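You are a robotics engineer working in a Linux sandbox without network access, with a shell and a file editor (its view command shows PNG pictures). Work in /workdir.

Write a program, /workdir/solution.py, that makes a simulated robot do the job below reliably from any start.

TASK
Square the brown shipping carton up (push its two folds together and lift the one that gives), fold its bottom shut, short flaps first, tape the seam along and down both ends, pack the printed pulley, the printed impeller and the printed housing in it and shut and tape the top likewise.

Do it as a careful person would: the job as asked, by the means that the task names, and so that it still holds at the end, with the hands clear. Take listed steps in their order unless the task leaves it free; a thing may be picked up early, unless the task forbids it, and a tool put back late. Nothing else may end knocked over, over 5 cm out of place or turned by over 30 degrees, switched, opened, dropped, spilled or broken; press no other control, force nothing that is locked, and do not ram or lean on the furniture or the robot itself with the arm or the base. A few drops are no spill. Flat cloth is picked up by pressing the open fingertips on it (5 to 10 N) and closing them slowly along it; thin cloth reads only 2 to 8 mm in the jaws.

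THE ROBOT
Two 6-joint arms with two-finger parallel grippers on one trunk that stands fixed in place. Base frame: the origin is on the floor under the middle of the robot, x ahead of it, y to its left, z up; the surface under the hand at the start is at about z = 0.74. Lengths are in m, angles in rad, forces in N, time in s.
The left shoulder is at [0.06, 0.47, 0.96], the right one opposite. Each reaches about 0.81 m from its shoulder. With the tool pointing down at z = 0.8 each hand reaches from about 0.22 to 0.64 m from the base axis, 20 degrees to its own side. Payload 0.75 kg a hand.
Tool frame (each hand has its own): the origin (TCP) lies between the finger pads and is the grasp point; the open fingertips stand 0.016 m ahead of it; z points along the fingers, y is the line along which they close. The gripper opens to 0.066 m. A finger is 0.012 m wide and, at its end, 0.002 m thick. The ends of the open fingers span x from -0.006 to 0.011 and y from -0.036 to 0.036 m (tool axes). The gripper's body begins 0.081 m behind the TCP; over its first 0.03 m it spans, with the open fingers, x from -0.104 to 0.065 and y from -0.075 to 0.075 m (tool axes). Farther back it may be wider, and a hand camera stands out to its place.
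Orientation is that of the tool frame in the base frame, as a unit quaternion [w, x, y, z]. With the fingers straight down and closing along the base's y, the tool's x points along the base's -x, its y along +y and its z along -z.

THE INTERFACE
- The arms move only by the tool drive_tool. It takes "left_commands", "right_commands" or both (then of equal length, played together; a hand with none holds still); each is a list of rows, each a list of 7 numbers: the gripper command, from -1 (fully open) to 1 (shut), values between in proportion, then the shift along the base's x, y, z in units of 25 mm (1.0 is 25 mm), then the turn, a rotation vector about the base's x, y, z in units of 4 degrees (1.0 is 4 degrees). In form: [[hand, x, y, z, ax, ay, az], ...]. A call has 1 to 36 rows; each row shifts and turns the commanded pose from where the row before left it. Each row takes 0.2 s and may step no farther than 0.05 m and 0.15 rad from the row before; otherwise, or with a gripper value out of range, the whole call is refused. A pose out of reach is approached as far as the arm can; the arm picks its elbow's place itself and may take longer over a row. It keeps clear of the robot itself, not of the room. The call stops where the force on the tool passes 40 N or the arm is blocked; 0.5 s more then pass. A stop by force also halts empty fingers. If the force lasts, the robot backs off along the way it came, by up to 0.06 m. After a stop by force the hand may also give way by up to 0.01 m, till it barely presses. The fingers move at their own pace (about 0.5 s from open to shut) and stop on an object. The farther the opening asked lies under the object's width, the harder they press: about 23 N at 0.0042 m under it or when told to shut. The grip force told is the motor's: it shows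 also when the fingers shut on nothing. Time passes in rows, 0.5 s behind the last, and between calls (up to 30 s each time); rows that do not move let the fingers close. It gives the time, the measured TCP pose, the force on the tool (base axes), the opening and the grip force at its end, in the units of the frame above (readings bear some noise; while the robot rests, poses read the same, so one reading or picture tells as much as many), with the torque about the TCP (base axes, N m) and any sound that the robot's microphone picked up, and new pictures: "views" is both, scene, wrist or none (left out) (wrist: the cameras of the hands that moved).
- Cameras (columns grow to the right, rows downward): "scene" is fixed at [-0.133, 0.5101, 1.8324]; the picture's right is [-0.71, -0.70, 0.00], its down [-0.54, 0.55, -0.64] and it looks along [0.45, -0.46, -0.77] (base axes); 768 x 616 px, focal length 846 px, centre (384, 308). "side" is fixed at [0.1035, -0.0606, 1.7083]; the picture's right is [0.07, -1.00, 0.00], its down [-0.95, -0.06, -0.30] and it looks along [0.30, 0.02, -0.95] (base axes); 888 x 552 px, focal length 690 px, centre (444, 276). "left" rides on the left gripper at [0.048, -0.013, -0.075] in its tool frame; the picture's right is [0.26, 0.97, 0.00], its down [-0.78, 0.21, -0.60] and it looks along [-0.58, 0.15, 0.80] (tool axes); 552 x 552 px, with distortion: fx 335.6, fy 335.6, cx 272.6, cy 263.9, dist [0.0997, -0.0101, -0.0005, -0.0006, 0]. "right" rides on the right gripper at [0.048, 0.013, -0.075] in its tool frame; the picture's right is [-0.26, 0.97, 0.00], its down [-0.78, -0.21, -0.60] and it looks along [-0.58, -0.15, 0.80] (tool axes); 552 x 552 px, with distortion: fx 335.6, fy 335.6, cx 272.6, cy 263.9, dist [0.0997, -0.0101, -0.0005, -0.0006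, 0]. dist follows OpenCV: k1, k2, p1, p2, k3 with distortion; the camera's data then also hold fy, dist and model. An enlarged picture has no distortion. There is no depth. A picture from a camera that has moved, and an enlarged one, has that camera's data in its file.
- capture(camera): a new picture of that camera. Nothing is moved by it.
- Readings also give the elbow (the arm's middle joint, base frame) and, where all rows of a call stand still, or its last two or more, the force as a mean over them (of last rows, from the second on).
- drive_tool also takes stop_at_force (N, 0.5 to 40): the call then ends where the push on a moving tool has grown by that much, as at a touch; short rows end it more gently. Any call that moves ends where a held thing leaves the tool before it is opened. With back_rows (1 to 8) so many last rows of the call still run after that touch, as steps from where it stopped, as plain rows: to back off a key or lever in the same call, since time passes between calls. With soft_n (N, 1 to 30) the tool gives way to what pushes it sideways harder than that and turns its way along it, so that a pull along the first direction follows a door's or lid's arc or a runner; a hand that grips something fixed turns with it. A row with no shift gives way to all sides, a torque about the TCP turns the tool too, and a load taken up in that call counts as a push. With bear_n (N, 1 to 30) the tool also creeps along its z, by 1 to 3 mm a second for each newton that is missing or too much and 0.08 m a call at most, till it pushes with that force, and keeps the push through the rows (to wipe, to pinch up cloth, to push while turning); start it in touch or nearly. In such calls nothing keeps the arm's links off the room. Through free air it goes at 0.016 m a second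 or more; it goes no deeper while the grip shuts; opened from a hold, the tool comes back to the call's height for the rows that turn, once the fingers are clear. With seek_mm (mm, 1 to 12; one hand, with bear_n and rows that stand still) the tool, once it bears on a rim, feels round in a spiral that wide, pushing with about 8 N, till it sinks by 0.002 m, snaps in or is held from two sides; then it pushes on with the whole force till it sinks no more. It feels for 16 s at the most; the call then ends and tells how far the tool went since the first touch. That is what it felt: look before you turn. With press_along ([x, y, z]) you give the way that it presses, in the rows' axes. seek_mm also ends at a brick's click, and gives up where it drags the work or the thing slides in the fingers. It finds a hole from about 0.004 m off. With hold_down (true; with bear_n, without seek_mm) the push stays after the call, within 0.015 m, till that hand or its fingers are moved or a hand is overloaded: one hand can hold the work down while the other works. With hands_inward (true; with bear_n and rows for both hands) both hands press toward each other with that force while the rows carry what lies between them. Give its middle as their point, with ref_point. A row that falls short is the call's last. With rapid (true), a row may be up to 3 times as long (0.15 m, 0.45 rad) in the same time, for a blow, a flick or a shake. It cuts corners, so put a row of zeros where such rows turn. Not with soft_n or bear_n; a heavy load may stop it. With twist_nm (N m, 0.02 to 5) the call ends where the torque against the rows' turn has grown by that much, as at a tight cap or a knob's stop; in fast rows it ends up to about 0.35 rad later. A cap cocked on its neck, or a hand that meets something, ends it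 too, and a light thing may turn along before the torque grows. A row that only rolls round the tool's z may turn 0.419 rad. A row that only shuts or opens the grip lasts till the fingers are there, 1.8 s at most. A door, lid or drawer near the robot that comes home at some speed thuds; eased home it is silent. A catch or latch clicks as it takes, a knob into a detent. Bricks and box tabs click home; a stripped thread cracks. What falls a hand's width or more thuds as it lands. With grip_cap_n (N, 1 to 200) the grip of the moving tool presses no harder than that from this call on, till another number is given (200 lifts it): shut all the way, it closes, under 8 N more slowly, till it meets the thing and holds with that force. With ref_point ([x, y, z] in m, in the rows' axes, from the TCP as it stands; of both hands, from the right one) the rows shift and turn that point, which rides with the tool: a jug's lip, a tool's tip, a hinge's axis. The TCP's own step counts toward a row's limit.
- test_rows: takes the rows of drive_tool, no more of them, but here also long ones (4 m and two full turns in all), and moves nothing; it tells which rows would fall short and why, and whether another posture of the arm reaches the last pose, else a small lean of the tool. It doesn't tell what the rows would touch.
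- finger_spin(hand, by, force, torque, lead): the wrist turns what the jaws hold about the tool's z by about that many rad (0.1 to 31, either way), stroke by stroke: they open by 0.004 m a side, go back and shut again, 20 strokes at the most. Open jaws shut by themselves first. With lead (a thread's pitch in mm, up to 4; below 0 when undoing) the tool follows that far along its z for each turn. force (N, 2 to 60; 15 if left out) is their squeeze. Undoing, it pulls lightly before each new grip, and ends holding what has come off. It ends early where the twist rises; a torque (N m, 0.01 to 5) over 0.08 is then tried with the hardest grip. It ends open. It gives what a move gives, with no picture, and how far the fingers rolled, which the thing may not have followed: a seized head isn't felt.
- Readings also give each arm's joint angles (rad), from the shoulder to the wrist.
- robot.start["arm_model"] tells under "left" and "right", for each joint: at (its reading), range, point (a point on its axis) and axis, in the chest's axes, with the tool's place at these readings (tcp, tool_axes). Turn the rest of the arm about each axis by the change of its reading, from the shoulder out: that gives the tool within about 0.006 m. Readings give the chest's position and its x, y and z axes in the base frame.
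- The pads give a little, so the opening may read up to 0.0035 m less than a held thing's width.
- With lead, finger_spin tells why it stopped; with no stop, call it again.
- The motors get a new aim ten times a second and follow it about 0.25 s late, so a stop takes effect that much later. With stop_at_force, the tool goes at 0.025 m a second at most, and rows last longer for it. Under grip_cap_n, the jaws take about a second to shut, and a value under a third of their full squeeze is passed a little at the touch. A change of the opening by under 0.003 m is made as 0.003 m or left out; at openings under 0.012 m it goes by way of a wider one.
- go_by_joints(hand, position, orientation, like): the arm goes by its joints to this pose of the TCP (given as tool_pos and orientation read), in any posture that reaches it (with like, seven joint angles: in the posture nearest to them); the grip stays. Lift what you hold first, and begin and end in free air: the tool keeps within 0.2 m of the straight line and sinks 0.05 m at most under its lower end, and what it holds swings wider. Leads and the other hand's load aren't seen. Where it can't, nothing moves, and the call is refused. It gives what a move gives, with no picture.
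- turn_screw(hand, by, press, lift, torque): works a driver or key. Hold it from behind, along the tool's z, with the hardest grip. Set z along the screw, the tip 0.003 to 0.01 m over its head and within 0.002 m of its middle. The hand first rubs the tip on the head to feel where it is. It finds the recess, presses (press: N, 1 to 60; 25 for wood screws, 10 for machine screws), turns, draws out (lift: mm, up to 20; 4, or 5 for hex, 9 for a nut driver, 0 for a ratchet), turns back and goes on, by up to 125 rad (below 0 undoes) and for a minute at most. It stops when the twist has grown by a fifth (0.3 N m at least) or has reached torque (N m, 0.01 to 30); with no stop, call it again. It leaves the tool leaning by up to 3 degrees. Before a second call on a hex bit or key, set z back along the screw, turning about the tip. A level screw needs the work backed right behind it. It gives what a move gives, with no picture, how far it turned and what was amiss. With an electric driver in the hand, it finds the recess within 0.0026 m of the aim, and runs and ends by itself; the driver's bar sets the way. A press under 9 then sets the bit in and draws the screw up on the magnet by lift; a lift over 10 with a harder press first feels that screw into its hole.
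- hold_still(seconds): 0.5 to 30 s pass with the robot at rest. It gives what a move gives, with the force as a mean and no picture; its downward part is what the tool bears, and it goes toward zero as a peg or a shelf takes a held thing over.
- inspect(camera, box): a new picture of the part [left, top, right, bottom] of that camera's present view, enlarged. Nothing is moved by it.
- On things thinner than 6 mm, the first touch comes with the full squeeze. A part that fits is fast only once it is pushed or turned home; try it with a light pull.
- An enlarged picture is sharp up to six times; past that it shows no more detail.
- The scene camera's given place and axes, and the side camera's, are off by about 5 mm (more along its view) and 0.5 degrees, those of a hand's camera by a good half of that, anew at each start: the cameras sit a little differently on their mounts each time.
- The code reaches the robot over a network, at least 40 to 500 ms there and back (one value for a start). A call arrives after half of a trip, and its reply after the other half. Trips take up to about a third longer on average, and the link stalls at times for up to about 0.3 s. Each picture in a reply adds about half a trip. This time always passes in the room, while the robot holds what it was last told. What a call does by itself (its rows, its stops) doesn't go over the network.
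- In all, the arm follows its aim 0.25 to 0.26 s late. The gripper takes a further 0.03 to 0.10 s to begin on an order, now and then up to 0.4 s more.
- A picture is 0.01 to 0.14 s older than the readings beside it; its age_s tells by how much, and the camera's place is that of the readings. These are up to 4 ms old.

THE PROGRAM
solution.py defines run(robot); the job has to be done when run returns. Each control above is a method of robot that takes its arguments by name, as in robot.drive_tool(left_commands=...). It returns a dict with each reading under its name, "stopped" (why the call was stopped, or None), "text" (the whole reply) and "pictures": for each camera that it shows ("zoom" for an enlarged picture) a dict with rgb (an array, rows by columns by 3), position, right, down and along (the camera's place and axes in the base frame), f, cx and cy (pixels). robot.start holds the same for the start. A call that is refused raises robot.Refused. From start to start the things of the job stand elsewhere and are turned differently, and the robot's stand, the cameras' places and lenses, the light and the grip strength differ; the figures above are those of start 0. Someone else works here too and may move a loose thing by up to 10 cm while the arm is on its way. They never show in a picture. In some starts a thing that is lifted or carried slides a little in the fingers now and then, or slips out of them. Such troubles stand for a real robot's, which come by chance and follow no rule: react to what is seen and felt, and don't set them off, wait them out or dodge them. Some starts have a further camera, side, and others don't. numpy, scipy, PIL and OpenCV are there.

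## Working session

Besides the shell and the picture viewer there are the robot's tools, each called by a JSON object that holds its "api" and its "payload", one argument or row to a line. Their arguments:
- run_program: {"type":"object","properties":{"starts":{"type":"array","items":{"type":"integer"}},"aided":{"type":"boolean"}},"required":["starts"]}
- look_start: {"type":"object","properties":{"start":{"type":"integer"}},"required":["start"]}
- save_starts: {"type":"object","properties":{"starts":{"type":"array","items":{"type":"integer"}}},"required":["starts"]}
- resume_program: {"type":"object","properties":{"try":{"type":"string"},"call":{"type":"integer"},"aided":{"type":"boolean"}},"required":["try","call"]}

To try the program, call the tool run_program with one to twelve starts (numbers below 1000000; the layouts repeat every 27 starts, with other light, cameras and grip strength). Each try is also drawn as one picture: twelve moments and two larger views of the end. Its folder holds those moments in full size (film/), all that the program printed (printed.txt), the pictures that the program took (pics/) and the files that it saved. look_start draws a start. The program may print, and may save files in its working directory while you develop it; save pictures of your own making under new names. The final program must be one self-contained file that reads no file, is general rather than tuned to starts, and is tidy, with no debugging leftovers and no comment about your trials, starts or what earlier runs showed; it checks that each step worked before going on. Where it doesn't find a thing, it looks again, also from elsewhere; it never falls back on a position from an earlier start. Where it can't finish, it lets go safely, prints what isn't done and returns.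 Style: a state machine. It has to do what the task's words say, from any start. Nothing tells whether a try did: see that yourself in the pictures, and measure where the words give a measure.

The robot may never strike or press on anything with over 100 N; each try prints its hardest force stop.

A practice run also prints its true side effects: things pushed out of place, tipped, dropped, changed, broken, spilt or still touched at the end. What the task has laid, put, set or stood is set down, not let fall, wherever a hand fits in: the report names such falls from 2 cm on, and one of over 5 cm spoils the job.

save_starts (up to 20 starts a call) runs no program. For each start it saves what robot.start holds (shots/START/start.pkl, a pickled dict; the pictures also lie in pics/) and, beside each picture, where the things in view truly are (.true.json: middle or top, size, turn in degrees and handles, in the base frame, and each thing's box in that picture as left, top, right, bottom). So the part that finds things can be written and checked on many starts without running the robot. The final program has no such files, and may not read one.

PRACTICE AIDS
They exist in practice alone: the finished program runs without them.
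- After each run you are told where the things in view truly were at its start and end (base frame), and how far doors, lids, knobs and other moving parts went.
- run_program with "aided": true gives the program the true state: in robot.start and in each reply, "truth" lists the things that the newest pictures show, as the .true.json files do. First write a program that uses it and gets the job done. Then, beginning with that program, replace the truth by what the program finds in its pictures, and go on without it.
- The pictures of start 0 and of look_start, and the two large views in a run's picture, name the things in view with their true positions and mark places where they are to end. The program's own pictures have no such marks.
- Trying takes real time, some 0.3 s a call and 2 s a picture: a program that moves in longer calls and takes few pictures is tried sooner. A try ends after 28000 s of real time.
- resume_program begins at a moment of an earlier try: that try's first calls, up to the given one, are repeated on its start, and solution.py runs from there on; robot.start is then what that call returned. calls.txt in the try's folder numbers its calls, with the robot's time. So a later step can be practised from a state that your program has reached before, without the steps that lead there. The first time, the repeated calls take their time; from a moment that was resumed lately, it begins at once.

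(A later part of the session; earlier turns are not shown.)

```bash
cd /workdir && cat src/70_job.py
```

```text
# --------------------------------------------------------------------- job

NO_PUSH = {hand: np.zeros(3) for hand in HANDS}
GAPS = {"pulley": (0.02, 0.058), "impeller": (0.02, 0.058), "housing": (0.028, 0.054), "gun": (0.016, 0.028)}
SLOTS = {"pulley": (-0.027, -0.036), "housing": (0.027, -0.032), "impeller": (-0.008, 0.036)}  # along and across
FLOOR = TABLE + 2 * CARD
ROLLER, TEETH, ROLLER_RADIUS = vec(0.142, -0.051, 0.028), vec(0.1295, -0.0255, 0.028), 0.012
AT_WALL = LONG / 2 + CARD + ROLLER_RADIUS  # from the carton's middle to the roller on an end wall
FAR_LEAN, NEAR_LEAN = 17, 56
GUN_ALOFT = Pose(vec(0.4, -0.42, 1.04), axes(-EZ, x=-EY))
SHUT_ANGLE = 68  # long flaps that are let go spring back farther than this
MOST_VISITS = 9


def flap_axes(out, angle):
    """Along a flap from its crease, and the normal of its outer face."""
    c, s = math.cos(rad(angle)), math.sin(rad(angle))
    return EZ * c - out * s, out * c + EZ * s


def stations(first, last, step):
    return np.linspace(first, last, max(math.ceil(abs(last - first) / step), 1) + 1)


class Job:
    """The state machine. A state is a method that gives the name of the next state, or None to choose anew."""

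    def __init__(self, robot):
        self.robot, self.arms = robot, Arms(robot, self.crowding)
        self.fixed = [name for name in robot.start["pictures"] if name not in HANDS]
        self.errors, self.lookout = {}, {hand: [forward(hand, PARK)] for hand in HANDS}
        self.carton = self.expected = self.ground = self.gun = self.home = self.hold = self.seam = None
        self.edge, self.middle, self.shelf, self.drift, self.laid = 0.0, 0.39, 0.36, np.zeros(3), False
        self.parts, self.held, self.packed, self.visits, self.rips = {}, {}, set(), Counter(), Counter()

    def run(self, state="calibrate"):
        while state != "done":
            self.visits[state, len(self.taped)] += 1
            if state != "choose" and self.visits[state, len(self.taped)] > MOST_VISITS or self.visits["trouble"] > 25:
                return self.give_up(state)
            try:
                state = getattr(self, state)() or "choose"
            except (Trouble, self.robot.Refused) as trouble:
                print("%s: %s" % (state, trouble))
                self.visits["trouble"] += 1
                self.back_off()
                state = "choose" if self.ground else state

    @property
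    def taped(self):
        return self.carton.taped if self.carton else ()

    @property
    def end(self):
        """The end of the carton that is to be shut next."""
        return TOP if BOTTOM in self.taped else BOTTOM

    def choose(self):
        """Looks at the carton and picks the step that its state calls for."""
        if "gun" in self.held.values() or self.gun.apart(self.home)[0] > 0.025:
            return "return_gun"
        self.see_carton()
        if self.laid and self.carton.rest == self.end and min(self.carton.upper(LONG_WALLS)) > SHUT_ANGLE:
            self.carton = self.carton.but(taped=self.taped + (self.end,))
        carton, self.laid = self.carton, False
        if TOP in self.taped:
            return "finish"
        if self.in_the_way():
            return "clear"
        if carton.rest in LONG_WALLS and carton.square < 60:
            return "lay" if carton.square < 10 and self.lies_amiss() else "square_up"
        if carton.rest != self.end:
            return "roll"
        if self.stands_amiss():
            return "turn"
        if self.to_pack():
            return "spread" if max(carton.upper(LONG_WALLS)) > -35 else "pack"
        return "fold_short" if min(carton.upper(SHORT_WALLS)) < 78 else "fold_long"

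    def finish(self):
        self.arms.swing({hand: PARK for hand in HANDS})
        print("The carton is packed and taped shut.")
        return "done"

    def give_up(self, state):
        try:
            if self.held.get("right") == "gun":
                self.return_gun()
            for hand in list(self.held):
                self.put_aside(hand)
            self.arms.swing({hand: PARK for hand in HANDS})
        except (Trouble, self.robot.Refused) as trouble:
            print("Letting go: %s" % trouble)
        steps = {"taping the bottom": BOTTOM in self.taped, **{"packing the " + name: name in self.packed for name in PARTS},
                 "taping the top": TOP in self.taped}
        print("Stuck at %s. Not done: %s." % (state, ", ".join(step for step, done in steps.items() if not done)))

    def back_off(self):
        """After trouble: lets go of the carton, notes what is still in the hands and lifts them clear."""
        arms = self.arms
        for hand in sorted(HANDS, key=lambda hand: hand not in self.held):
            if not self.holds(hand):
                self.held.pop(hand, None)
                arms.load[hand], arms.contact[hand] = (0.0, np.zeros(3)), EZ * TIP
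            back = arms.pose(hand) - arms.pose(hand).R[:, 2] * 0.03
            high = back + EZ * np.clip(1.0 - back.p[2], 0, 0.15)
            moves = [lambda: arms.press({hand: np.zeros(3)}),
                     lambda: hand in self.held or arms.set_grip({hand: opening(arms.gap(hand) + 0.015)}, grip_cap_n=200),
                     lambda: arms.move({hand: back}, step=0.015), lambda: arms.move({hand: high}, step=0.025),
                     lambda: arms.anchor(hand, arms.aim[hand])]
            for move in moves:
                try:
                    move()
                except (Trouble, self.robot.Refused):
                    continue

    # ---- looking

    def pictures(self, hands=HANDS, fixed=True):
        names = [*hands, *self.fixed * fixed]
        views = [View(name, self.robot.capture(camera=name)["pictures"][name], self.arms, self.edge) for name in names]
        return [view.correct(self.arms.zero, self.errors) for view in views]

    def withdraw(self, hands=HANDS, choice=0):
        """The hands go up to where they look at the middle of the table."""
        self.arms.grip.update({hand: OPEN for hand in hands if hand not in self.held})
        self.arms.swing({hand: self.lookout[hand][choice % len(self.lookout[hand])] for hand in hands})

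    def peer(self, hand, target, choice=0, fixed=True):
        """Pictures of a place on the table with the hand's camera over it."""
        poses = [peering(hand, vec(*target[:2], TABLE), azimuth, dip, 0.4) for dip in (69, 55) for azimuth in range(0, 360, 45)]
        poses = [pose for pose in poses if ease(hand, [pose]) > 0.1 and pose.p[1] * SIDE[hand] > 0.05]
        if poses:
            poses.sort(key=lambda pose: np.abs(inverse(hand, pose)[3:] - PARK[3:]).sum())
            self.arms.grip[hand] = OPEN
            self.arms.swing({hand: poses[choice % len(poses)]})
        return self.pictures([hand], fixed)

    def sweep(self, hands=HANDS, choice=0):
        """Pictures of the table from above, half by half."""
        views = []
        for hand in hands:
            for y in (0.1, 0.3, 0.5):
                views += self.peer(hand, vec(0.42, y * SIDE[hand]), choice, False)
            self.withdraw([hand])
        return views + self.pictures(hands)

    def calibrate(self):
        arms, views = self.arms, []
        shift = np.radians([3, -2, 2, 8, -5, 15]) * (self.visits["calibrate", 0] - 1)
        for k in range(len(SURVEY)):
            arms.swing({"left": SURVEY[k - 3] + shift, "right": SURVEY[k] + shift}, rest=1, views="wrist")
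            views += [View(hand, arms.reading["pictures"][hand], arms) for hand in HANDS]
        arms.swing({hand: PARK for hand in HANDS})
        for hand in HANDS:
            arms.anchor(hand, PARK)
        views += self.pictures(())
        calibration = Calibration(views)
        if not calibration.run():
            raise Trouble("the cameras' pictures of the table do not agree")
        self.errors, self.edge = calibration.errors, table_edge(views)
        cameras = [view.pose.p for view in views[-len(self.fixed):]]
        for hand in HANDS:
            arms.set_zero(hand, calibration.zero[hand])
            self.lookout[hand] = lookouts(hand, vec(self.middle, 0, 0.82), cameras)
        return "survey"

    def survey(self):
        """Finds all things and the free room, and settles where the work is done."""
        views = self.pictures(()) + self.sweep(choice=self.visits["survey", 0] - 1)
        self.gun = self.home = find_gun(views)
        self.carton = find_flat_carton(views)
        self.parts = {name: find_part(views, name, self.gun) for name in PARTS}
        for name, found in {"tape gun": self.gun, "carton": self.carton, **self.parts}.items():
            if found is None:
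                raise Trouble("the %s is not seen" % name)
        self.ground = Ground(views, self.edge, self.solids())
        self.middle = float(np.clip(self.ground.depth - 0.19, 0.375, 0.395))
        self.shelf = max(0.34, self.flat_place()[1] + 0.375)

    def see_carton(self):
        for choice in range(3):
            self.withdraw(choice=3 * choice)
            views = self.pictures()
            carton = find_carton(views, [guess for guess in (self.expected, self.carton) if guess], choice > 0)
            if carton:
                self.carton, self.expected = carton, None
                for name in set(PARTS) - self.packed - set(self.held.values()):
                    was = self.parts[name][0]
                    if cover(views, PARTS[name], was) < -150:
                        self.parts[name] = find_part(views, name, self.gun, around(was.p, 0.16)) or self.parts[name]
                return
        raise Trouble("the carton is not seen")

    def confirm_carton(self):
        """With the hands about to touch it, makes sure that the carton is still where it was seen."""
        carton = follow_carton(self.pictures(()), self.carton)
        if carton.apart(self.carton) > 0.012:
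            self.carton = carton
            raise Trouble("the carton has been moved")

    def solids(self, but=None):
        solids = [] if but == "carton" else list(self.carton.panels())
        solids += [] if but == "gun" else solids_of(GUN, self.gun) + [self.gun @ GUN_FRAME]
        for name in set(PARTS) - self.packed - {but}:
            solids += solids_of(PARTS[name], self.parts[name][0])
        return solids

    def heights(self, but=None):
        return stamp(self.ground.heights, self.solids(but))

    def crowding(self, hand):
        """A measure of how near a pose brings the hand and its load to things, and to the other hand at its pose."""
        heights = self.heights(self.held.get(hand)) if self.ground else BARE
        heights = stamp(heights, self.expected.panels() if self.expected else [])
        body = HAND_BODY
        if self.held.get(hand) == "gun":
            body = np.concatenate([body, self.hold.inverse() @ GUN_FRAME])

        def measure(pose, other):
            points = pose @ body
            room = min(clearance(heights, points), points[:, 2].min() - TABLE, cdist(points, other @ HAND_BODY).min() - 0.025)
            return max(0.035 - room, 0)

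        return measure

    def alone(self, hand, goal):
        """One hand swings to its goal while the other gets out of the way."""
        self.arms.swing({hand: goal, OTHER[hand]: PARK})

    # ---- the parts

    def holds(self, hand):
        low, high = GAPS.get(self.held.get(hand), (1, 0))
        return low < self.arms.gap(hand) < high

    def check_hold(self, hand):
        if not self.holds(hand):
            raise Trouble("the %s is not in the %s hand" % (self.held[hand], hand))

    def in_the_way(self):
        if self.to_pack():
            names = [name for name in self.to_pack() if not self.packing_grips(name)]
        else:
            names = [name for name in set(PARTS) - self.packed if self.parts[name][0].p[1] < self.shelf - 0.02]
        return list(self.held.values()) or sorted(names, key=lambda name: -self.parts[name][0].p[1])

    def to_pack(self):
        return [name for name in PARTS if name not in self.packed] if self.end == self.carton.rest == TOP else []

    def packing_grips(self, name):
        return grips("left", *self.parts[name], [70])

    def seek_part(self, name):
        """Looks for a part that is not where it was: in the carton, then all over the table."""
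        if self.to_pack() and self.is_inside(name):
            return self.packed.add(name)
        self.withdraw()
        for choice in range(2):
            found = find_part(self.sweep(choice=choice), name, self.gun)
            if found:
                self.parts[name] = found
                return None
        raise Trouble("the %s is not seen" % name)

    def pick(self, hand, name, choices):
        """Takes a part by the best of the grips that choices() gives. Gives the part's pose in the hand, or None."""
        arms = self.arms
        arms.grip[hand] = OPEN
        for _ in range(4):
            grip = roomiest(hand, choices(), self.heights(name))
            if grip is None:
                return None
            self.alone(hand, grip + EZ * 0.09)
            arms.move({hand: grip + EZ * 0.05})
            was = self.parts[name][0]
            found = find_part(self.pictures([hand]), name, self.gun, around(was.p, 0.12))
            if found is None:
                arms.move({hand: grip + EZ * 0.12})
                return self.seek_part(name)
            self.parts[name] = found
            if norm(found[0].p - was.p) < 0.015 and (near := sorted(choices(), key=lambda pose: pose.apart(grip)[1])):
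                if near[0].apart(grip)[1] < 0.3:
                    return self.close_on(hand, name, near[0])
            arms.move({hand: grip + EZ * 0.09})
        raise Trouble("the %s keeps moving" % name)

    def close_on(self, hand, name, grip):
        arms = self.arms
        arms.move({hand: grip + EZ * 0.035})
        arms.settle([hand])
        arms.move({hand: grip}, step=0.012)
        if arms.miss(hand)[2] > 0.006:
            raise Trouble("the fingers came down on something")
        self.held[hand] = name
        arms.set_grip({hand: SHUT})
        self.check_hold(hand)
        self.hold = Pose(grip.p - EZ * GRIP_HEIGHT, placed(0, 0, bearing(np.cross(grip.R[:, 1], EZ))).R).inverse() @ grip
        arms.move({hand: grip + EZ * 0.08}, step=0.025)
        self.check_hold(hand)
        return self.hold

    def release(self, hand, width=0.066):
        self.check_hold(hand)
        self.arms.set_grip({hand: opening(width)})
        return self.held.pop(hand)

    def put_aside(self, hand):
        """Sets the held part down: the left hand out of the carton's way, the right hand in the left's reach."""
        arms, name = self.arms, self.held[hand]
        heights = self.heights(name)
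        wish = vec(0.35, self.shelf) if hand == "left" else vec(0.4, 0.1)
        room = cv2.distanceTransform((heights <= TABLE).astype(np.uint8), cv2.DIST_L2, 5) * WORKTOP.cell
        x, y = np.moveaxis(WORKTOP.xy, -1, 0)
        cost = np.linalg.norm(WORKTOP.xy - wish, axis=-1) + 10 * np.maximum(0.062 - room, 0)
< truncated lines 316-595 >
...nd in HANDS) > 0.025:
            raise Trouble("a flap does not follow the fingers")

    def fold_short(self):
        """Folds both short flaps far into the carton with one finger each, so that they spring back to level."""
        def touch(hand, angle, gap, torque):
            root, out, _ = flaps[hand]
            lever, (along, normal) = np.interp(angle, [50, 90, 150], [0.062, 0.05, 0.046]), flap_axes(out, angle)
            R = axes(slanted(-out, np.interp(angle, [0, 60, 120, 155], [55, 69, 69, 80])), x=-np.cross(out, EZ) * SIDE[hand])
            pose = tip_at(root + along * lever + normal * (CARD / 2 + gap), R, (0, -0.034 * np.sign(R[:, 1] @ out), 0))
            return pose, -normal * torque / lever * np.interp(angle, [0, 50], [0.5, 1])

        def folding(angle, gap=0.0):
            return {hand: touch(hand, max(angle, flaps[hand][2]), gap, 0.33) for hand in HANDS}

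        flaps = self.flaps(SHORT_WALLS)
        first = min(angle for *_, angle in flaps.values())
        self.reach(lambda gap: folding(first, gap), 0.05, 0.04, {hand: OPEN for hand in HANDS})
        self.expected = self.carton.but(flaps={(wall, self.carton.rest): 90 for wall in SHORT_WALLS})
        self.bend(folding, first, 100)
        self.bend(folding, 100, 153)
        self.bend(lambda angle: {hand: touch(hand, angle, 0, 0) for hand in HANDS}, 148, 75)
        self.arms.shift({hand: EZ * 0.1 + EY * 0.04 * SIDE[hand] for hand in HANDS})

    def spread(self):
        """Bends the long flaps outward, so that a hand fits between them."""
        def touch(hand, angle, gap, torque):
            root, out, _ = flaps[hand]
            along, normal = flap_axes(out, angle)
            R = axes(slanted(-out, np.interp(-angle, [0, 90], [86, 65])), x=-np.cross(out, EZ) * SIDE[hand])
            pose = tip_at(root + along * 0.058 - normal * (CARD / 2 + gap), R, (0, -0.033 * np.sign(R[:, 1] @ out), 0))
            return pose, normal * torque / 0.058 * np.interp(-angle, [0, 50], [0.5, 1])

        def spreading(angle, gap=0.0):
            return {hand: touch(hand, min(angle, flaps[hand][2]), gap, 0.33) for hand in HANDS}

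        flaps = self.flaps(LONG_WALLS)
        first = max(angle for *_, angle in flaps.values())
        self.reach(lambda gap: spreading(first, gap), 0.013, 0.06, {hand: OPEN for hand in HANDS})
        self.expected = self.carton.but(flaps={(wall, TOP): -47 for wall in LONG_WALLS})
        self.bend(spreading, first, -90)
        self.bend(lambda angle: {hand: touch(hand, angle, 0.004, 0) for hand in HANDS}, -88, -40)
        self.arms.shift({hand: EZ * 0.1 for hand in HANDS})

    def fold_long(self):
        """Folds the right flap shut while the left hand backs the wall, then the left flap while the right hand sits
        astride the rim. The left hand's fingers end astride the seam, where they hold both flaps."""
        def touch(hand, angle, gap=0.0):
            root, out, rest = flaps[hand]
            ahead, (along, normal) = np.cross(out, EZ) * SIDE[hand], flap_axes(out, angle)
            if hand == "right":
                R = axes(slanted(-out, np.interp(angle, [-47, 0, 60, 90], [10, 50, 62, 50])), x=-ahead)
                place, corner = ahead * 0.015 + along * np.interp(angle, [60, 90], [0.058, 0.051]), (0, 0.034, 0)
            else:
                first, last = axes(slanted(-out, 50 + min(angle, 0)), x=-ahead), leaning(turn(-EZ * rad(10)) @ ahead, 55)
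                R = Pose(root, first).toward(Pose(root, last), np.interp(angle, [10, 80], [0, 1])).R
                place = along * 0.058 - ahead * np.interp(angle, [10, 40], [0.02, 0.03])
                corner = (np.interp(angle, [10, 40], [0, 0.006]), 0.019, 0)
            pose = tip_at(root + place + normal * (CARD / 2 + gap), R, corner)
            return pose, -normal * np.interp(angle - min(rest, 30), [0, 55], [1.5, 7])

        def right_flap(angle, gap=0.0):
            (root, out, rest), (pose, push) = flaps["left"], touch("right", angle, gap)
            wall = root + np.cross(out, EZ) * 0.015 - EZ * 0.012 + out * (CARD / 2 + 1.6 * gap)
            return {"right": (pose, push), "left": (tip_at(wall, touch("left", min(rest, -20))[0].R), -level(push))}

        def left_flap(angle):
            pose, push = touch("left", angle)
            return {"left": (pose, push), "right": (touch("right", 90)[0], -0.7 * level(push) - EZ * 10)}

        arms, carton, flaps = self.arms, self.carton, self.flaps(LONG_WALLS)
        self.reach(lambda gap: right_flap(flaps["right"][2], gap), 0.05, 0.03, {"left": SHUT, "right": OPEN})
        self.bend(right_flap, flaps["right"][2], 90)
        arms.press({"left": np.zeros(3), "right": -EZ * 10})
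        arms.shift({"left": flaps["left"][1] * 0.05})
        for gap, grip in ((0.05, SHUT), (0.013, opening(0.036)), (0, opening(0.036))):
            arms.grip["left"] = grip
            arms.move({"left": touch("left", flaps["left"][2], gap)[0]}, step=0.008 + gap / 2)
        self.bend(left_flap, flaps["left"][2], 90)
        arms.press({"left": -EZ * 16, "right": np.zeros(3)})
        arms.shift({"right": vec(0, -0.08, 0.06)})
        arms.grip["right"] = OPEN
        arms.swing({"right": peering("right", carton.pose.p, 90, 40, 0.45)})
        shut = carton.but(square=90, flaps={(wall, carton.rest): 90 for wall in WALLS})
        seen = fit_carton(self.pictures(["right"]), shut, LONG_WALLS)[1]
        self.carton = self.expected = seen
        if min(seen.upper(LONG_WALLS)) < SHUT_ANGLE:
            raise Trouble("the long flaps are not held shut")
        return "take_gun"

    # ---- the tape

    def gun_arc(self, gun, degrees):
        """The hand lifts the handle while the roller stays on the table, so that the gun swings in the fingers."""
        grip = gun @ gun_hold(90, -0.048, 0.025)
        return [grip + gun.R @ vec(1 - math.cos(rad(angle)), 0, math.sin(rad(angle))) * 0.2 for angle in degrees]

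    @staticmethod
    def within_wrist(gun):
        """The gun's pose, turned about the grip just so far that the wrist can follow."""
        grip = gun @ gun_hold(90).p
        for angle in sorted(range(-16, 17), key=abs):
            turned = gun.about(grip, EZ * rad(angle))
            if ease("right", [turned @ gun_hold(90) + turned.R @ vec(0.06, 0, 0.2) * t for t in (0, 0.5, 1)]) > 0.07:
                return turned
        raise Trouble("the tape gun is out of reach")

    def grip_gun(self):
        """Looks for the gun, and shuts the fingers on its handle with the hand's camera toward the roll."""
        arms = self.arms
        for choice in range(4):
            views = self.peer("right", self.gun.p, choice) if choice < 3 else self.sweep(["right"])
            found = find_gun(views, around(self.gun.p, 0.18) if choice < 2 else WORKTOP)
            if found is None:
                continue
            self.gun, gun = found, self.within_wrist(found)
            grip, = self.gun_arc(gun, [0])
            arms.swing({"right": grip + EZ * 0.13})
            arms.move({"right": grip + EZ * 0.07})
            found = find_gun(self.pictures(["right"]), around(gun.p, 0.15))
            if found is None or norm(found @ gun_hold(90).p - self.gun @ gun_hold(90).p) < 0.012:
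                break
            self.gun = found
            arms.move({"right": grip + EZ * 0.13})
        else:
            raise Trouble("the tape gun is not seen")
        arms.grip["right"] = opening(0.05)
        arms.move({"right": grip + EZ * 0.04})
        arms.settle(["right"])
        arms.move({"right": grip}, step=0.015)
        self.held["right"] = "gun"
        arms.set_grip({"right": SHUT})
        self.check_hold("right")
        return gun

    def lift_gun(self):
        arms, gun = self.arms, self.grip_gun()
        arms.load["right"], self.hold = (3.5, vec(0.05, 0, 0.05)), gun_hold(42)
        path = self.gun_arc(gun, range(10, 51, 10))
        arms.follow({"right": path + [path[-1] + EZ * 0.05]}, step=0.02, rest=3)
        self.check_hold("right")

    def see_hold(self):
        """Measures how the gun sits in the hand."""
        arms = self.arms
        self.check_hold("right")
        self.hold = fit_hold(self.pictures(["right"]), arms.pose("right"), self.hold)
        arms.load["right"] = 3.5, self.hold.inverse() @ vec(0.02, -0.005, 0.025)
        arms.contact["right"] = self.hold.inverse() @ ROLLER

    def gun_tool(self, along, up, lean, aside=0.0):
        """The hand's pose for the roller so far along the seam and above it.

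        The gun leans toward the robot by so many degrees, or by more where the arm is too short.
        """
        for extra in range(0, 21, 2):
            R = turn(-EY * rad(lean + extra)) @ np.column_stack([-EZ, EX, -EY])
            pose = self.seam @ Pose(vec(along, aside, up) + self.drift - R @ ROLLER, R) @ self.hold
            if ease("right", [pose]) > -0.02:
                return pose
        raise Trouble("the seam is out of reach")

    def take_gun(self):
        arms = self.arms
        undisturbed = self.gun is self.home
        self.lift_gun()
        if undisturbed:
            self.home = self.gun
        top = self.carton.pose.p[2] + CREASE["front"] + CARD / 2
        self.seam, self.drift = placed(*self.carton.pose.p[:2], wrap(self.carton.yaw, math.pi), top), np.zeros(3)
        arms.swing({"right": GUN_ALOFT})
        arms.swing({"right": self.gun_tool(0.09, 0.03, FAR_LEAN, -0.22)})
        self.see_hold()
        arms.follow({"right": [self.gun_tool(0.135, 0.025, 26, aside) for aside in (-0.12, 0)] +
                     [self.gun_tool(AT_WALL + 0.018, -0.02, 22)]})
        return "tape_far_wall"

    def lead_roller(self, points, step=0.012):
        """Leads the roller through points (along, up, lean, push along, push up), and counts the rips of the tape.

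        Where the roller presses, its aim then follows the carton's give; in the other directions it is put right.
        """
        arms = self.arms
        pushes = [vec(point[3], 0, point[4]) for point in points]
        arms.follow({"right": [self.gun_tool(*point[:3]) for point in points]}, step=step, twist=0.08,
                    pushes={"right": [self.seam.R @ push for push in pushes]})
        self.check_hold("right")
        off = self.seam.inverse() @ arms.pose("right") @ arms.contact["right"] - vec(points[-1][0], 0, points[-1][1])
        self.drift = np.clip(self.drift + 0.6 * np.where(np.abs(pushes[-1]) > 4, off - self.drift, -off), -0.015, 0.015)
        return arms.heard("rip")

    def tape_wall(self, side, lean, depths):
        """Rolls over an end wall, harder each time, until tape has been heard to run all the way."""
        wall, stretch = side * AT_WALL, (self.end, side)
        for push, enough in ((5.5, 3), (6.5, 2), (8, 2)):
            self.drift = np.zeros(3)
            self.lead_roller([(wall + side * 0.018, depths[0], lean, 0, 0)])
            self.rips[stretch] += self.lead_roller([(wall, depths[0], lean, -force * side, 0) for force in (0, push / 2, push)], 0.006)
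            for depth in depths:
                self.rips[stretch] += self.lead_roller([(wall, depth, lean, -push * side, side)], 0.007)
            if self.rips[stretch] >= enough:
                return
            self.lead_roller([(wall, depths[-1], lean, 0, 0), (wall + side * 0.018, depths[-1], lean, 0, 0)])
        raise Trouble("the tape does not take on the end wall")

    def tape_far_wall(self):
        self.tape_wall(1, FAR_LEAN, (-0.066, -0.055, -0.043, -0.031, -0.018))
        self.drift = np.zeros(3)
        self.lead_roller([(AT_WALL, -0.01, 20, -3, 1), (AT_WALL + 0.002, 0, 22, 0, 2), (AT_WALL + 0.002, 0.026, 24, 0, 2)])
        return "tape_seam"

    def tape_seam(self):
        """Rolls toward the robot; once the first length holds the flaps, the left hand moves over to the rim."""
        stretch = self.end, 0
        self.lead_roller([(0.104, 0.026, 18, 0, 0)])
        self.rips[stretch] += self.lead_roller([(0.102, ROLLER_RADIUS, 16, 0, -force) for force in (0, 7)], 0.007)
        for along in np.arange(0.098, -0.11, -0.02):
            if 0.03 < along < 0.05:
                self.hold_rim()
            self.rips[stretch] += self.lead_roller([(along, ROLLER_RADIUS, np.interp(along, [0.06, 0.1], [8, 16]), -1.5, -7)])
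        if self.rips[stretch] < 7:
            raise Trouble("the tape does not take on the seam")
        self.lead_roller([(-0.102, ROLLER_RADIUS, 10, 0, 0)])
        self.drift = np.zeros(3)
        self.lead_roller([(-0.103, 0.024, 10, 0, 0), (-AT_WALL - 0.018, 0.022, 30, 0, 0)])
        return "tape_near_wall"

    def hold_rim(self):
        arms = self.arms
        rim = self.seam @ tip_at(vec(0, 0.062, 0.001), leaning(-EY, 45), (0.006, 0, 0))
        arms.press({"left": np.zeros(3)})
        arms.shift({"left": vec(-0.01, 0.02, 0.03)})
        arms.grip["left"] = OPEN
        arms.move({"left": rim + vec(0, 0.01, 0.025)})
        arms.move({"left": rim}, step=0.012)
        arms.press({"left": -EZ * 14})

    def tape_near_wall(self):
        self.tape_wall(-1, NEAR_LEAN, (-0.014, -0.025, -0.036, -0.047, -0.057))
        return "cut"

    def cut(self):
        """Tilts the gun until its teeth part the tape."""
        arms = self.arms
        flush = self.gun_tool(-AT_WALL, -0.052, 39)
        teeth = flush @ self.hold.inverse() @ TEETH
        for lean in range(51, 20, -5):
            arms.move({"right": flush.about(teeth, self.seam.R[:, 1] * rad(39 - lean))}, twist=0.05,
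                      push={"right": self.seam.R @ vec(4, 0, -2)})
            if arms.heard("snap"):
                break
        else:
            raise Trouble("the tape does not part")
        self.laid = True
        arms.press({"right": np.zeros(3)})
        arms.shift({"right": self.seam.R @ vec(-0.02, 0, 0.01)}, step=0.01)
        arms.shift({"right": EZ * 0.09}, step=0.025)
        arms.press({"left": np.zeros(3)})
        arms.shift({"left": vec(0, 0.04, 0.08)})
        self.withdraw(["left"])
        arms.shift({"right": vec(0.08, -0.15, 0)})
        return "return_gun"

    def return_gun(self):
        """Lays the gun back where it lay: roller first, then the handle swings down."""
        arms = self.arms
        if "right" not in self.held:
            self.lift_gun()
        self.check_hold("right")
        home = self.within_wrist(self.home)
        path = self.gun_arc(home, (48, 40, 30, 20, 10, 0))
        if arms.goal("right").p[1] > -0.33:
            arms.swing({"right": GUN_ALOFT})
        arms.descend({"right": path[0] + EZ * 0.015}, 0.075, step=0.02)
        arms.load["right"] = 1.5, np.zeros(3)
        arms.follow({"right": path}, step=0.012)
        arms.load["right"], arms.contact["right"] = (0.0, np.zeros(3)), EZ * TIP
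        self.release("right", 0.05)
        arms.shift({"right": EZ * 0.12})
        self.gun = find_gun(self.peer("right", home.p), around(home.p, 0.15)) or home


def run(robot):
    Job(robot).run()
```

```bash
cd /workdir && sed -n 314,597p src/70_job.py
```

```text
        x, y = np.moveaxis(WORKTOP.xy, -1, 0)
        cost = np.linalg.norm(WORKTOP.xy - wish, axis=-1) + 10 * np.maximum(0.062 - room, 0)
        cost[(x < self.edge + 0.045) | (y < (self.shelf if hand == "left" else -0.02))] = math.inf
        for k in np.argsort(cost, axis=None)[:600:3]:
            parts = [placed(x.flat[k], y.flat[k], rad(angle)) for angle in range(0, 360, 15)]
            if name == "housing":
                parts = [part for part in parts if abs(part.R[1, 0]) > 0.9]
            parts = [part for part in parts if grips("left", part, False, [70]) and
                     ease(hand, [part @ self.hold + EZ * 0.08, part @ self.hold]) > 0.05]
            if parts:
                break
        else:
            raise Trouble("there is no room for the %s" % name)
        put = roomiest(hand, [part @ self.hold for part in parts], heights)
        arms.swing({hand: put + EZ * 0.08})
        arms.move({hand: put + EZ * 0.02})
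        arms.move({hand: put + EZ * 0.001}, step=0.008)
        self.release(hand)
        self.parts[name] = put @ self.hold.inverse(), name != "housing"
        arms.move({hand: put + EZ * 0.09}, step=0.03)
        self.parts[name] = find_part(self.pictures([hand]), name, self.gun, around(put.p, 0.08)) or self.parts[name]

    def clear(self):
        """Takes the parts out of the way of the carton and the hands."""
        for hand in list(self.held):
            self.put_aside(hand)
        for name in self.in_the_way():
            def choices(hand):
                tries = (grips(hand, *self.parts[name], (90, 80, 70, 60, 50), skew) for skew in (0, 15, 30))
                return next(filter(None, tries), [])

            hand = "left" if choices("left") else "right"
            if self.pick(hand, name, lambda: choices(hand)) is None:
                break
            self.put_aside(hand)
            if hand == "right":
                break

    def is_inside(self, name):
        """Looks down into the carton for a part."""
        self.arms.grip["left"] = OPEN
        for azimuth in (-90, -45):
            self.arms.swing({"left": peering("left", level(self.carton.pose.p) + EZ * FLOOR, azimuth, 74, 0.36)})
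            if find_part(self.pictures(["left"]), name, self.gun, around(self.carton.pose.p, 0.07), FLOOR):
                return True
        return False

    def pack(self):
        """Lowers one part into the carton, the hand leaning so that its body passes between the flaps."""
        arms, name = self.arms, self.to_pack()[0]
        if self.pick("left", name, lambda: self.packing_grips(name)) is None:
            return
        along, across = SLOTS[name]
        _, left = self.carton.hinge(self.carton.facing(LONG_WALLS)["left"])
        middle = Pose(level(self.carton.pose.p) + left * across + EZ * (FLOOR + GRIP_HEIGHT + 0.003),
                      leaning(left * np.sign(across), 70))
        slot = middle + np.cross(left, EZ) * along
        arms.shift({"left": EZ * 0.13})
        arms.swing({"left": middle + EZ * 0.21})
        self.confirm_carton()
        arms.move({"left": middle + EZ * 0.11}, step=0.03)
        arms.settle(["left"])
        arms.follow({"left": [middle + EZ * 0.055, slot + EZ * 0.04, slot]}, step=0.012)
        if arms.miss("left")[2] > 0.01:
            raise Trouble("the %s does not go down into the carton" % name)
        self.release("left", arms.gap("left") + 0.01)
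        arms.follow({"left": [slot + EZ * 0.04, middle + EZ * 0.055, middle + EZ * 0.21]}, step=0.025)
        if not self.is_inside(name):
            raise Trouble("the %s is not seen in the carton" % name)
        self.packed.add(name)

    # ---- erecting the carton

    def flat_place(self):
        """Where the flat carton's middle has to lie for the right hand to find room beside the tape gun."""
        gun = max(solid[:, 1].max() for solid in solids_of(GUN, self.gun))
        return vec(self.middle, max(-0.1, gun + 0.14 + (LONG + WIDE) / 2), 0)

    def lies_amiss(self):
        return norm(level(self.carton.pose.p) - self.flat_place()) > 0.025 or abs(wrap(self.carton.yaw - math.pi / 2)) > 0.14

    def lay(self):
        """Slides the flat carton under the fingertips until its folds face the hands."""
        arms, carton = self.arms, self.carton
        centre = level(carton.pose.p) + EZ * (TABLE + 0.018)
        angle, shift = np.clip(wrap(math.pi / 2 - carton.yaw), -0.8, 0.8), self.flat_place() - level(centre)

        def easiest(hand, offset, angle, shift):
            point = centre + heading(carton.yaw) * offset
            tools = [tip_at(point, leaning(heading(rad(azimuth)), dip))
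                     for azimuth in -SIDE[hand] * np.arange(0, 121, 15) for dip in (80, 67, 54)]
            paths = [[tool.about(centre, EZ * angle * t) + shift * t for t in np.linspace(0, 1, 9)] for tool in tools]
            return max(paths, key=lambda path: min(ease(hand, [path[0] + EZ * 0.06] + path), 0.2) - 0.02 * SIDE[hand] * path[0].R[1, 2])

        def plans():
            yield {hand: easiest(hand, 0.11 * SIDE[hand], angle, shift) for hand in HANDS}
            room = self.ground.depth - 0.02 - carton.panels()[..., 0].max()
            for share, hand in itertools.product((1, 0.6, 0.3), HANDS):
                yield {hand: easiest(hand, 0, 0, np.minimum(shift, (room, 1, 1)) * share)}

        paths = next((plan for plan in plans() if min(map(ease, plan, plan.values())) > 0.1), None)
        if paths is None:
            raise Trouble("the flat carton is out of reach")
        arms.swing({hand: paths[hand][0] + EZ * 0.06 if hand in paths else PARK for hand in HANDS})
        self.confirm_carton()
        arms.move({hand: path[0] + EZ * 0.015 for hand, path in paths.items()})
        arms.move({hand: path[0] for hand, path in paths.items()}, step=0.006)
        felt = arms.bear_down({hand: 6 + 4 / len(paths) for hand in paths})
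        self.expected, *_ = (carton.moved(path[-1] @ path[0].inverse()) for path in paths.values())
        arms.follow({hand: [pose + felt[hand] for pose in path] for hand, path in paths.items()}, step=0.015, twist=0.06)
        arms.press({hand: np.zeros(3) for hand in paths})
        arms.shift({hand: EZ * 0.07 for hand in paths}, step=0.025)

    def square_up(self):
        """Pushes the two folds together, lifts the right one, and folds the walls past square so that they stay."""
        arms, carton = self.arms, self.carton
        way = heading(carton.yaw)
        foot = level(carton.panels()[3 * WALLS.index(carton.rest)].mean(0)) - way * LONG / 2 + EZ * TABLE
        squeeze = 16 + 2 * min(self.visits["square_up", 0] - 1, 3)

        def folds(angle, gap=0.0):
            lean, lift = rad(min(angle, 82)), rad(max(angle - 82, 0))
            return (foot + way * (LONG * math.cos(lift) + CARD + gap) + EZ * (0.0013 + LONG * math.sin(lift)),
                    foot - way * ((WIDE + 0.003) * math.cos(lean) + gap) + EZ * (0.0018 + (WIDE + 0.003) * math.sin(lean)))

        def tools(angle, gap=0.0, rise=0.0):
            left, right = folds(angle, gap)
            thin = axes(slanted(-way, np.interp(angle, [82, 100], [47, 20])), x=-EX)
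            broad = leaning(way, np.interp(angle, [15, 85, 135], [55, 40, 25]))
            return {"left": tip_at(left + felt["left"] + EZ * rise, thin),
                    "right": tip_at(right + felt["right"] + EZ * rise, broad, (-0.006, 0, 0))}

        def fold(first, last, force, step=4):
            across = unit(np.subtract(*folds(last))) * force
            arms.follow({hand: [tools(angle)[hand] for angle in stations(first, last, step)[1:]] for hand in HANDS},
                        push={"left": -across if last > 82 else -way * min(force, 9) - EZ * 12, "right": across})

        start, felt = 2 if carton.square < 10 else carton.square, {hand: np.zeros(3) for hand in HANDS}
        arms.swing(tools(start, 0.012, 0.08))
        self.confirm_carton()
        arms.set_grip({"left": SHUT})
        arms.move(tools(start, 0.012, 0.012), step=0.025)
        arms.settle(HANDS)
        arms.move(tools(start, 0.012), step=0.004)
        grounded = HANDS if start == 2 else ["left"]
        felt.update(arms.bear_down({hand: 10 for hand in grounded}))
        arms.move(tools(start, 0.012, 0.0015), push=NO_PUSH)
        arms.move(tools(start, -0.003, 0.0015), step=0.004)
        arms.move({**tools(start, -0.003), "right": tools(start)["right"]},
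                  push={"left": -EZ * 14, "right": -EZ * 6 * (start == 2)})
        if start == 2:
            arms.press({"left": -way * 9 - EZ * 14, "right": way * squeeze - EZ * 8})
            if arms.miss("left")[2] > 0.003:
                raise Trouble("the left fingertips ride up on the fold")
            fold(2, 14, squeeze, 2)
        fold(max(start, 14), max(start, 35), 9)
        if abs((arms.miss("right") - arms.miss("left")) @ way) > 0.02:
            raise Trouble("the right fold did not come up")
        self.expected = carton.but(place=foot + way * LONG / 2, square=85)
        for first, last, force in ((max(start, 35), 80, 6), (80, 96, 7), (96, 112, 7), (112, 135, 8), (135, 110, 4), (110, 84, 1)):
            fold(first, last, force)
        arms.press(NO_PUSH)
        arms.move(tools(82, 0.03, 0.03), step=0.015)
        arms.shift({hand: EZ * 0.1 + way * 0.03 * SIDE[hand] for hand in HANDS})

    def roll(self):
        """Takes the carton between both hands and rolls it until the end to be shut is up."""
        arms, carton = self.arms, self.carton
        up = carton.pose.R[:, 2] * self.end
        normals = {wall: carton.pose.R @ carton.wall(wall)[2] for wall in WALLS}
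        wall = max(WALLS, key=lambda wall: normals[wall][1])
        left, half = unit(level(normals[wall])), (WIDE if wall in LONG_WALLS else LONG) / 2 + CARD
        if left[1] < 0.75:
            raise Trouble("no wall of the carton faces the hands")
        over = up[2] < -0.5
        angle = -math.pi if over else math.copysign(math.pi / 2, -up[0])
        start = placed(*carton.pose.p[:2], bearing(left) - math.pi / 2, carton.pose.p[2] + (-0.015 if over else 0.005))
        high = placed(self.middle, 0, 0, TABLE + 0.185)
        rolled = [Pose(high.p, turn(EY * t)) for t in stations(0, angle, 0.5)]
        motion = rolled[-1] @ start.inverse() + EY * (0.07 if self.end == TOP else 0)
        turned = carton.moved(motion)
        end = motion @ start + (turned.pose.p - motion @ carton.pose.p) - EZ * 0.002

        def tools(frame, gap=0.0, dip=10):
            dip *= abs(frame.R[2, 2])
            return {hand: tip_at(frame @ (EY * SIDE[hand] * (half + gap)),
                                 axes(slanted(-SIDE[hand] * frame.R[:, 1], dip), x=frame.R[:, 2] * (1 if over else -1)))
                    for hand in HANDS}

        arms.swing(tools(start + EZ * 0.13, 0.05))
        arms.move(tools(start, 0.025))
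        self.confirm_carton()
        arms.move(tools(start), step=0.008)
        arms.press({hand: -left * 9 * SIDE[hand] for hand in HANDS})
        self.expected = turned
        arms.move(tools(start + EZ * 0.05, dip=4), step=0.02)
        arms.move(tools(high, dip=0), step=0.02, push={hand: -EY * 9 * SIDE[hand] for hand in HANDS})
        arms.follow({hand: [tools(frame, dip=0)[hand] for frame in rolled] for hand in HANDS}, twist=0.1)
        arms.move(tools(end + EZ * 0.025), step=0.02)
        arms.move(tools(end), step=0.008)
        arms.press(NO_PUSH)
        arms.move(tools(end, 0.03), step=0.015)
        arms.move(tools(end + EZ * 0.14, 0.06, 20))

    def stance(self):
        """The walls that have to face the hands for the next step, and the carton's place for it."""
        if self.to_pack():
            return LONG_WALLS, vec(self.middle, 0.07, 0)
        if min(self.carton.upper(SHORT_WALLS)) < 78:
            return SHORT_WALLS, vec(self.middle, 0, 0)
        return LONG_WALLS, vec(0.39 if self.end == TOP else np.clip(self.edge + 0.08, 0.365, 0.38), -0.045, 0)

    def misfit(self):
        """The turn and the shift that would bring the carton into that stance."""
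        walls, place = self.stance()
        angle = wrap((math.pi / 2 if walls == SHORT_WALLS else 0) - self.carton.yaw, math.pi)
        return angle, place - level(self.carton.pose.p)

    def stands_amiss(self):
        angle, shift = self.misfit()
        return abs(angle) > 0.14 or abs(shift[0]) > 0.018 or abs(shift[1]) > (0.035 if self.stance()[1][1] >= 0 else 0.02)

    def turn(self):
        """Takes the carton by an open flap and slides it round."""
        arms, carton = self.arms, self.carton
        least, shift = self.misfit()
        heights, options = self.heights("carton"), []
        walls = [wall for wall in WALLS if abs(carton.flaps[wall, carton.rest]) < 70]
        angles = [least, least - math.copysign(math.pi, least)] if abs(least) > 1.2 else [least]
        for wall, angle, hand, tilt, flip in itertools.product(walls, angles, HANDS, (0, -0.5, 0.5), (1, -1)):
            root, out = carton.hinge(wall)
            flap = carton.flaps[wall, carton.rest]
            along, normal = flap_axes(out, flap)
            grip = Pose(root + along * 0.06, axes(turn(normal * tilt) @ -along, y=normal * flip))
            upright = np.cross(out, EZ) * rad(max(-15 - flap, 0))  # a spread flap is raised on the way
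            path = [grip.about(root, upright * min(4 * t, 1)).about(carton.pose.p, EZ * angle * t) + shift * t
                    for t in np.linspace(0, 1, 13)]
            path = [path[0] - path[0].R[:, 2] * 0.06, *path, path[-1] - path[-1].R[:, 2] * 0.06]
            if (margin := ease(hand, path)) > 0.02:
                room = min(clearance(heights, pose @ HAND_BODY) for pose in path[1::4])
                options.append((min(margin, 0.3) + 10 * min(room, 0.04) - abs(flap) / 300 - 0.1 * abs(tilt), hand, angle, path))
        if not options:
            raise Trouble("no flap is within reach")
        _, hand, angle, path = max(options, key=lambda option: option[0])
        self.alone(hand, above(hand, path[0], 0.04))
        self.confirm_carton()
        arms.grip[hand] = opening(0.04)
        arms.move({hand: path[0]})
        arms.move({hand: path[1]}, step=0.02)
        arms.set_grip({hand: SHUT})
        self.expected = carton.but(place=carton.pose.p + shift, yaw=carton.yaw + angle)
        arms.follow({hand: path[1:-1]}, step=0.02, twist=0.09)
        arms.set_grip({hand: OPEN})
        arms.move({hand: path[-1]}, step=0.025)

    # ---- the flaps

    def flaps(self, walls):
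        """For each hand the flap on its side: the middle of its crease, its wall's outward normal and its angle."""
        return {hand: (*self.carton.hinge(wall), self.carton.flaps[wall, self.carton.rest])
                for hand, wall in self.carton.facing(walls).items()}

    def reach(self, steps, gap, rise, grips):
        """Brings the fingers in from a gap away; steps(gap) gives a pose and a push for each hand."""
        def tools(gap):
            return {hand: pose for hand, (pose, _) in steps(gap).items()}

        arms, hover = self.arms, {hand: pose + EZ * rise for hand, pose in tools(gap).items()}
        arms.swing({hand: above(hand, pose, 0.11 - rise) for hand, pose in hover.items()})
        self.confirm_carton()
        arms.move(hover)
        arms.grip.update(grips)
        arms.move(tools(0.013))
        arms.settle(HANDS)
        arms.move(tools(0), step=0.006)

    def bend(self, steps, first, last):
        """Leads the hands through flap angles; steps(angle) gives a pose and a push for each hand."""
        rows = [steps(angle) for angle in stations(first, last, 5)]
        self.arms.follow({hand: [row[hand][0] for row in rows] for hand in HANDS},
                         pushes={hand: [row[hand][1] for row in rows] for hand in HANDS})
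        if max(norm(self.arms.miss(hand)) for hand in HANDS) > 0.025:
            raise Trouble("a flap does not follow the fingers")
```

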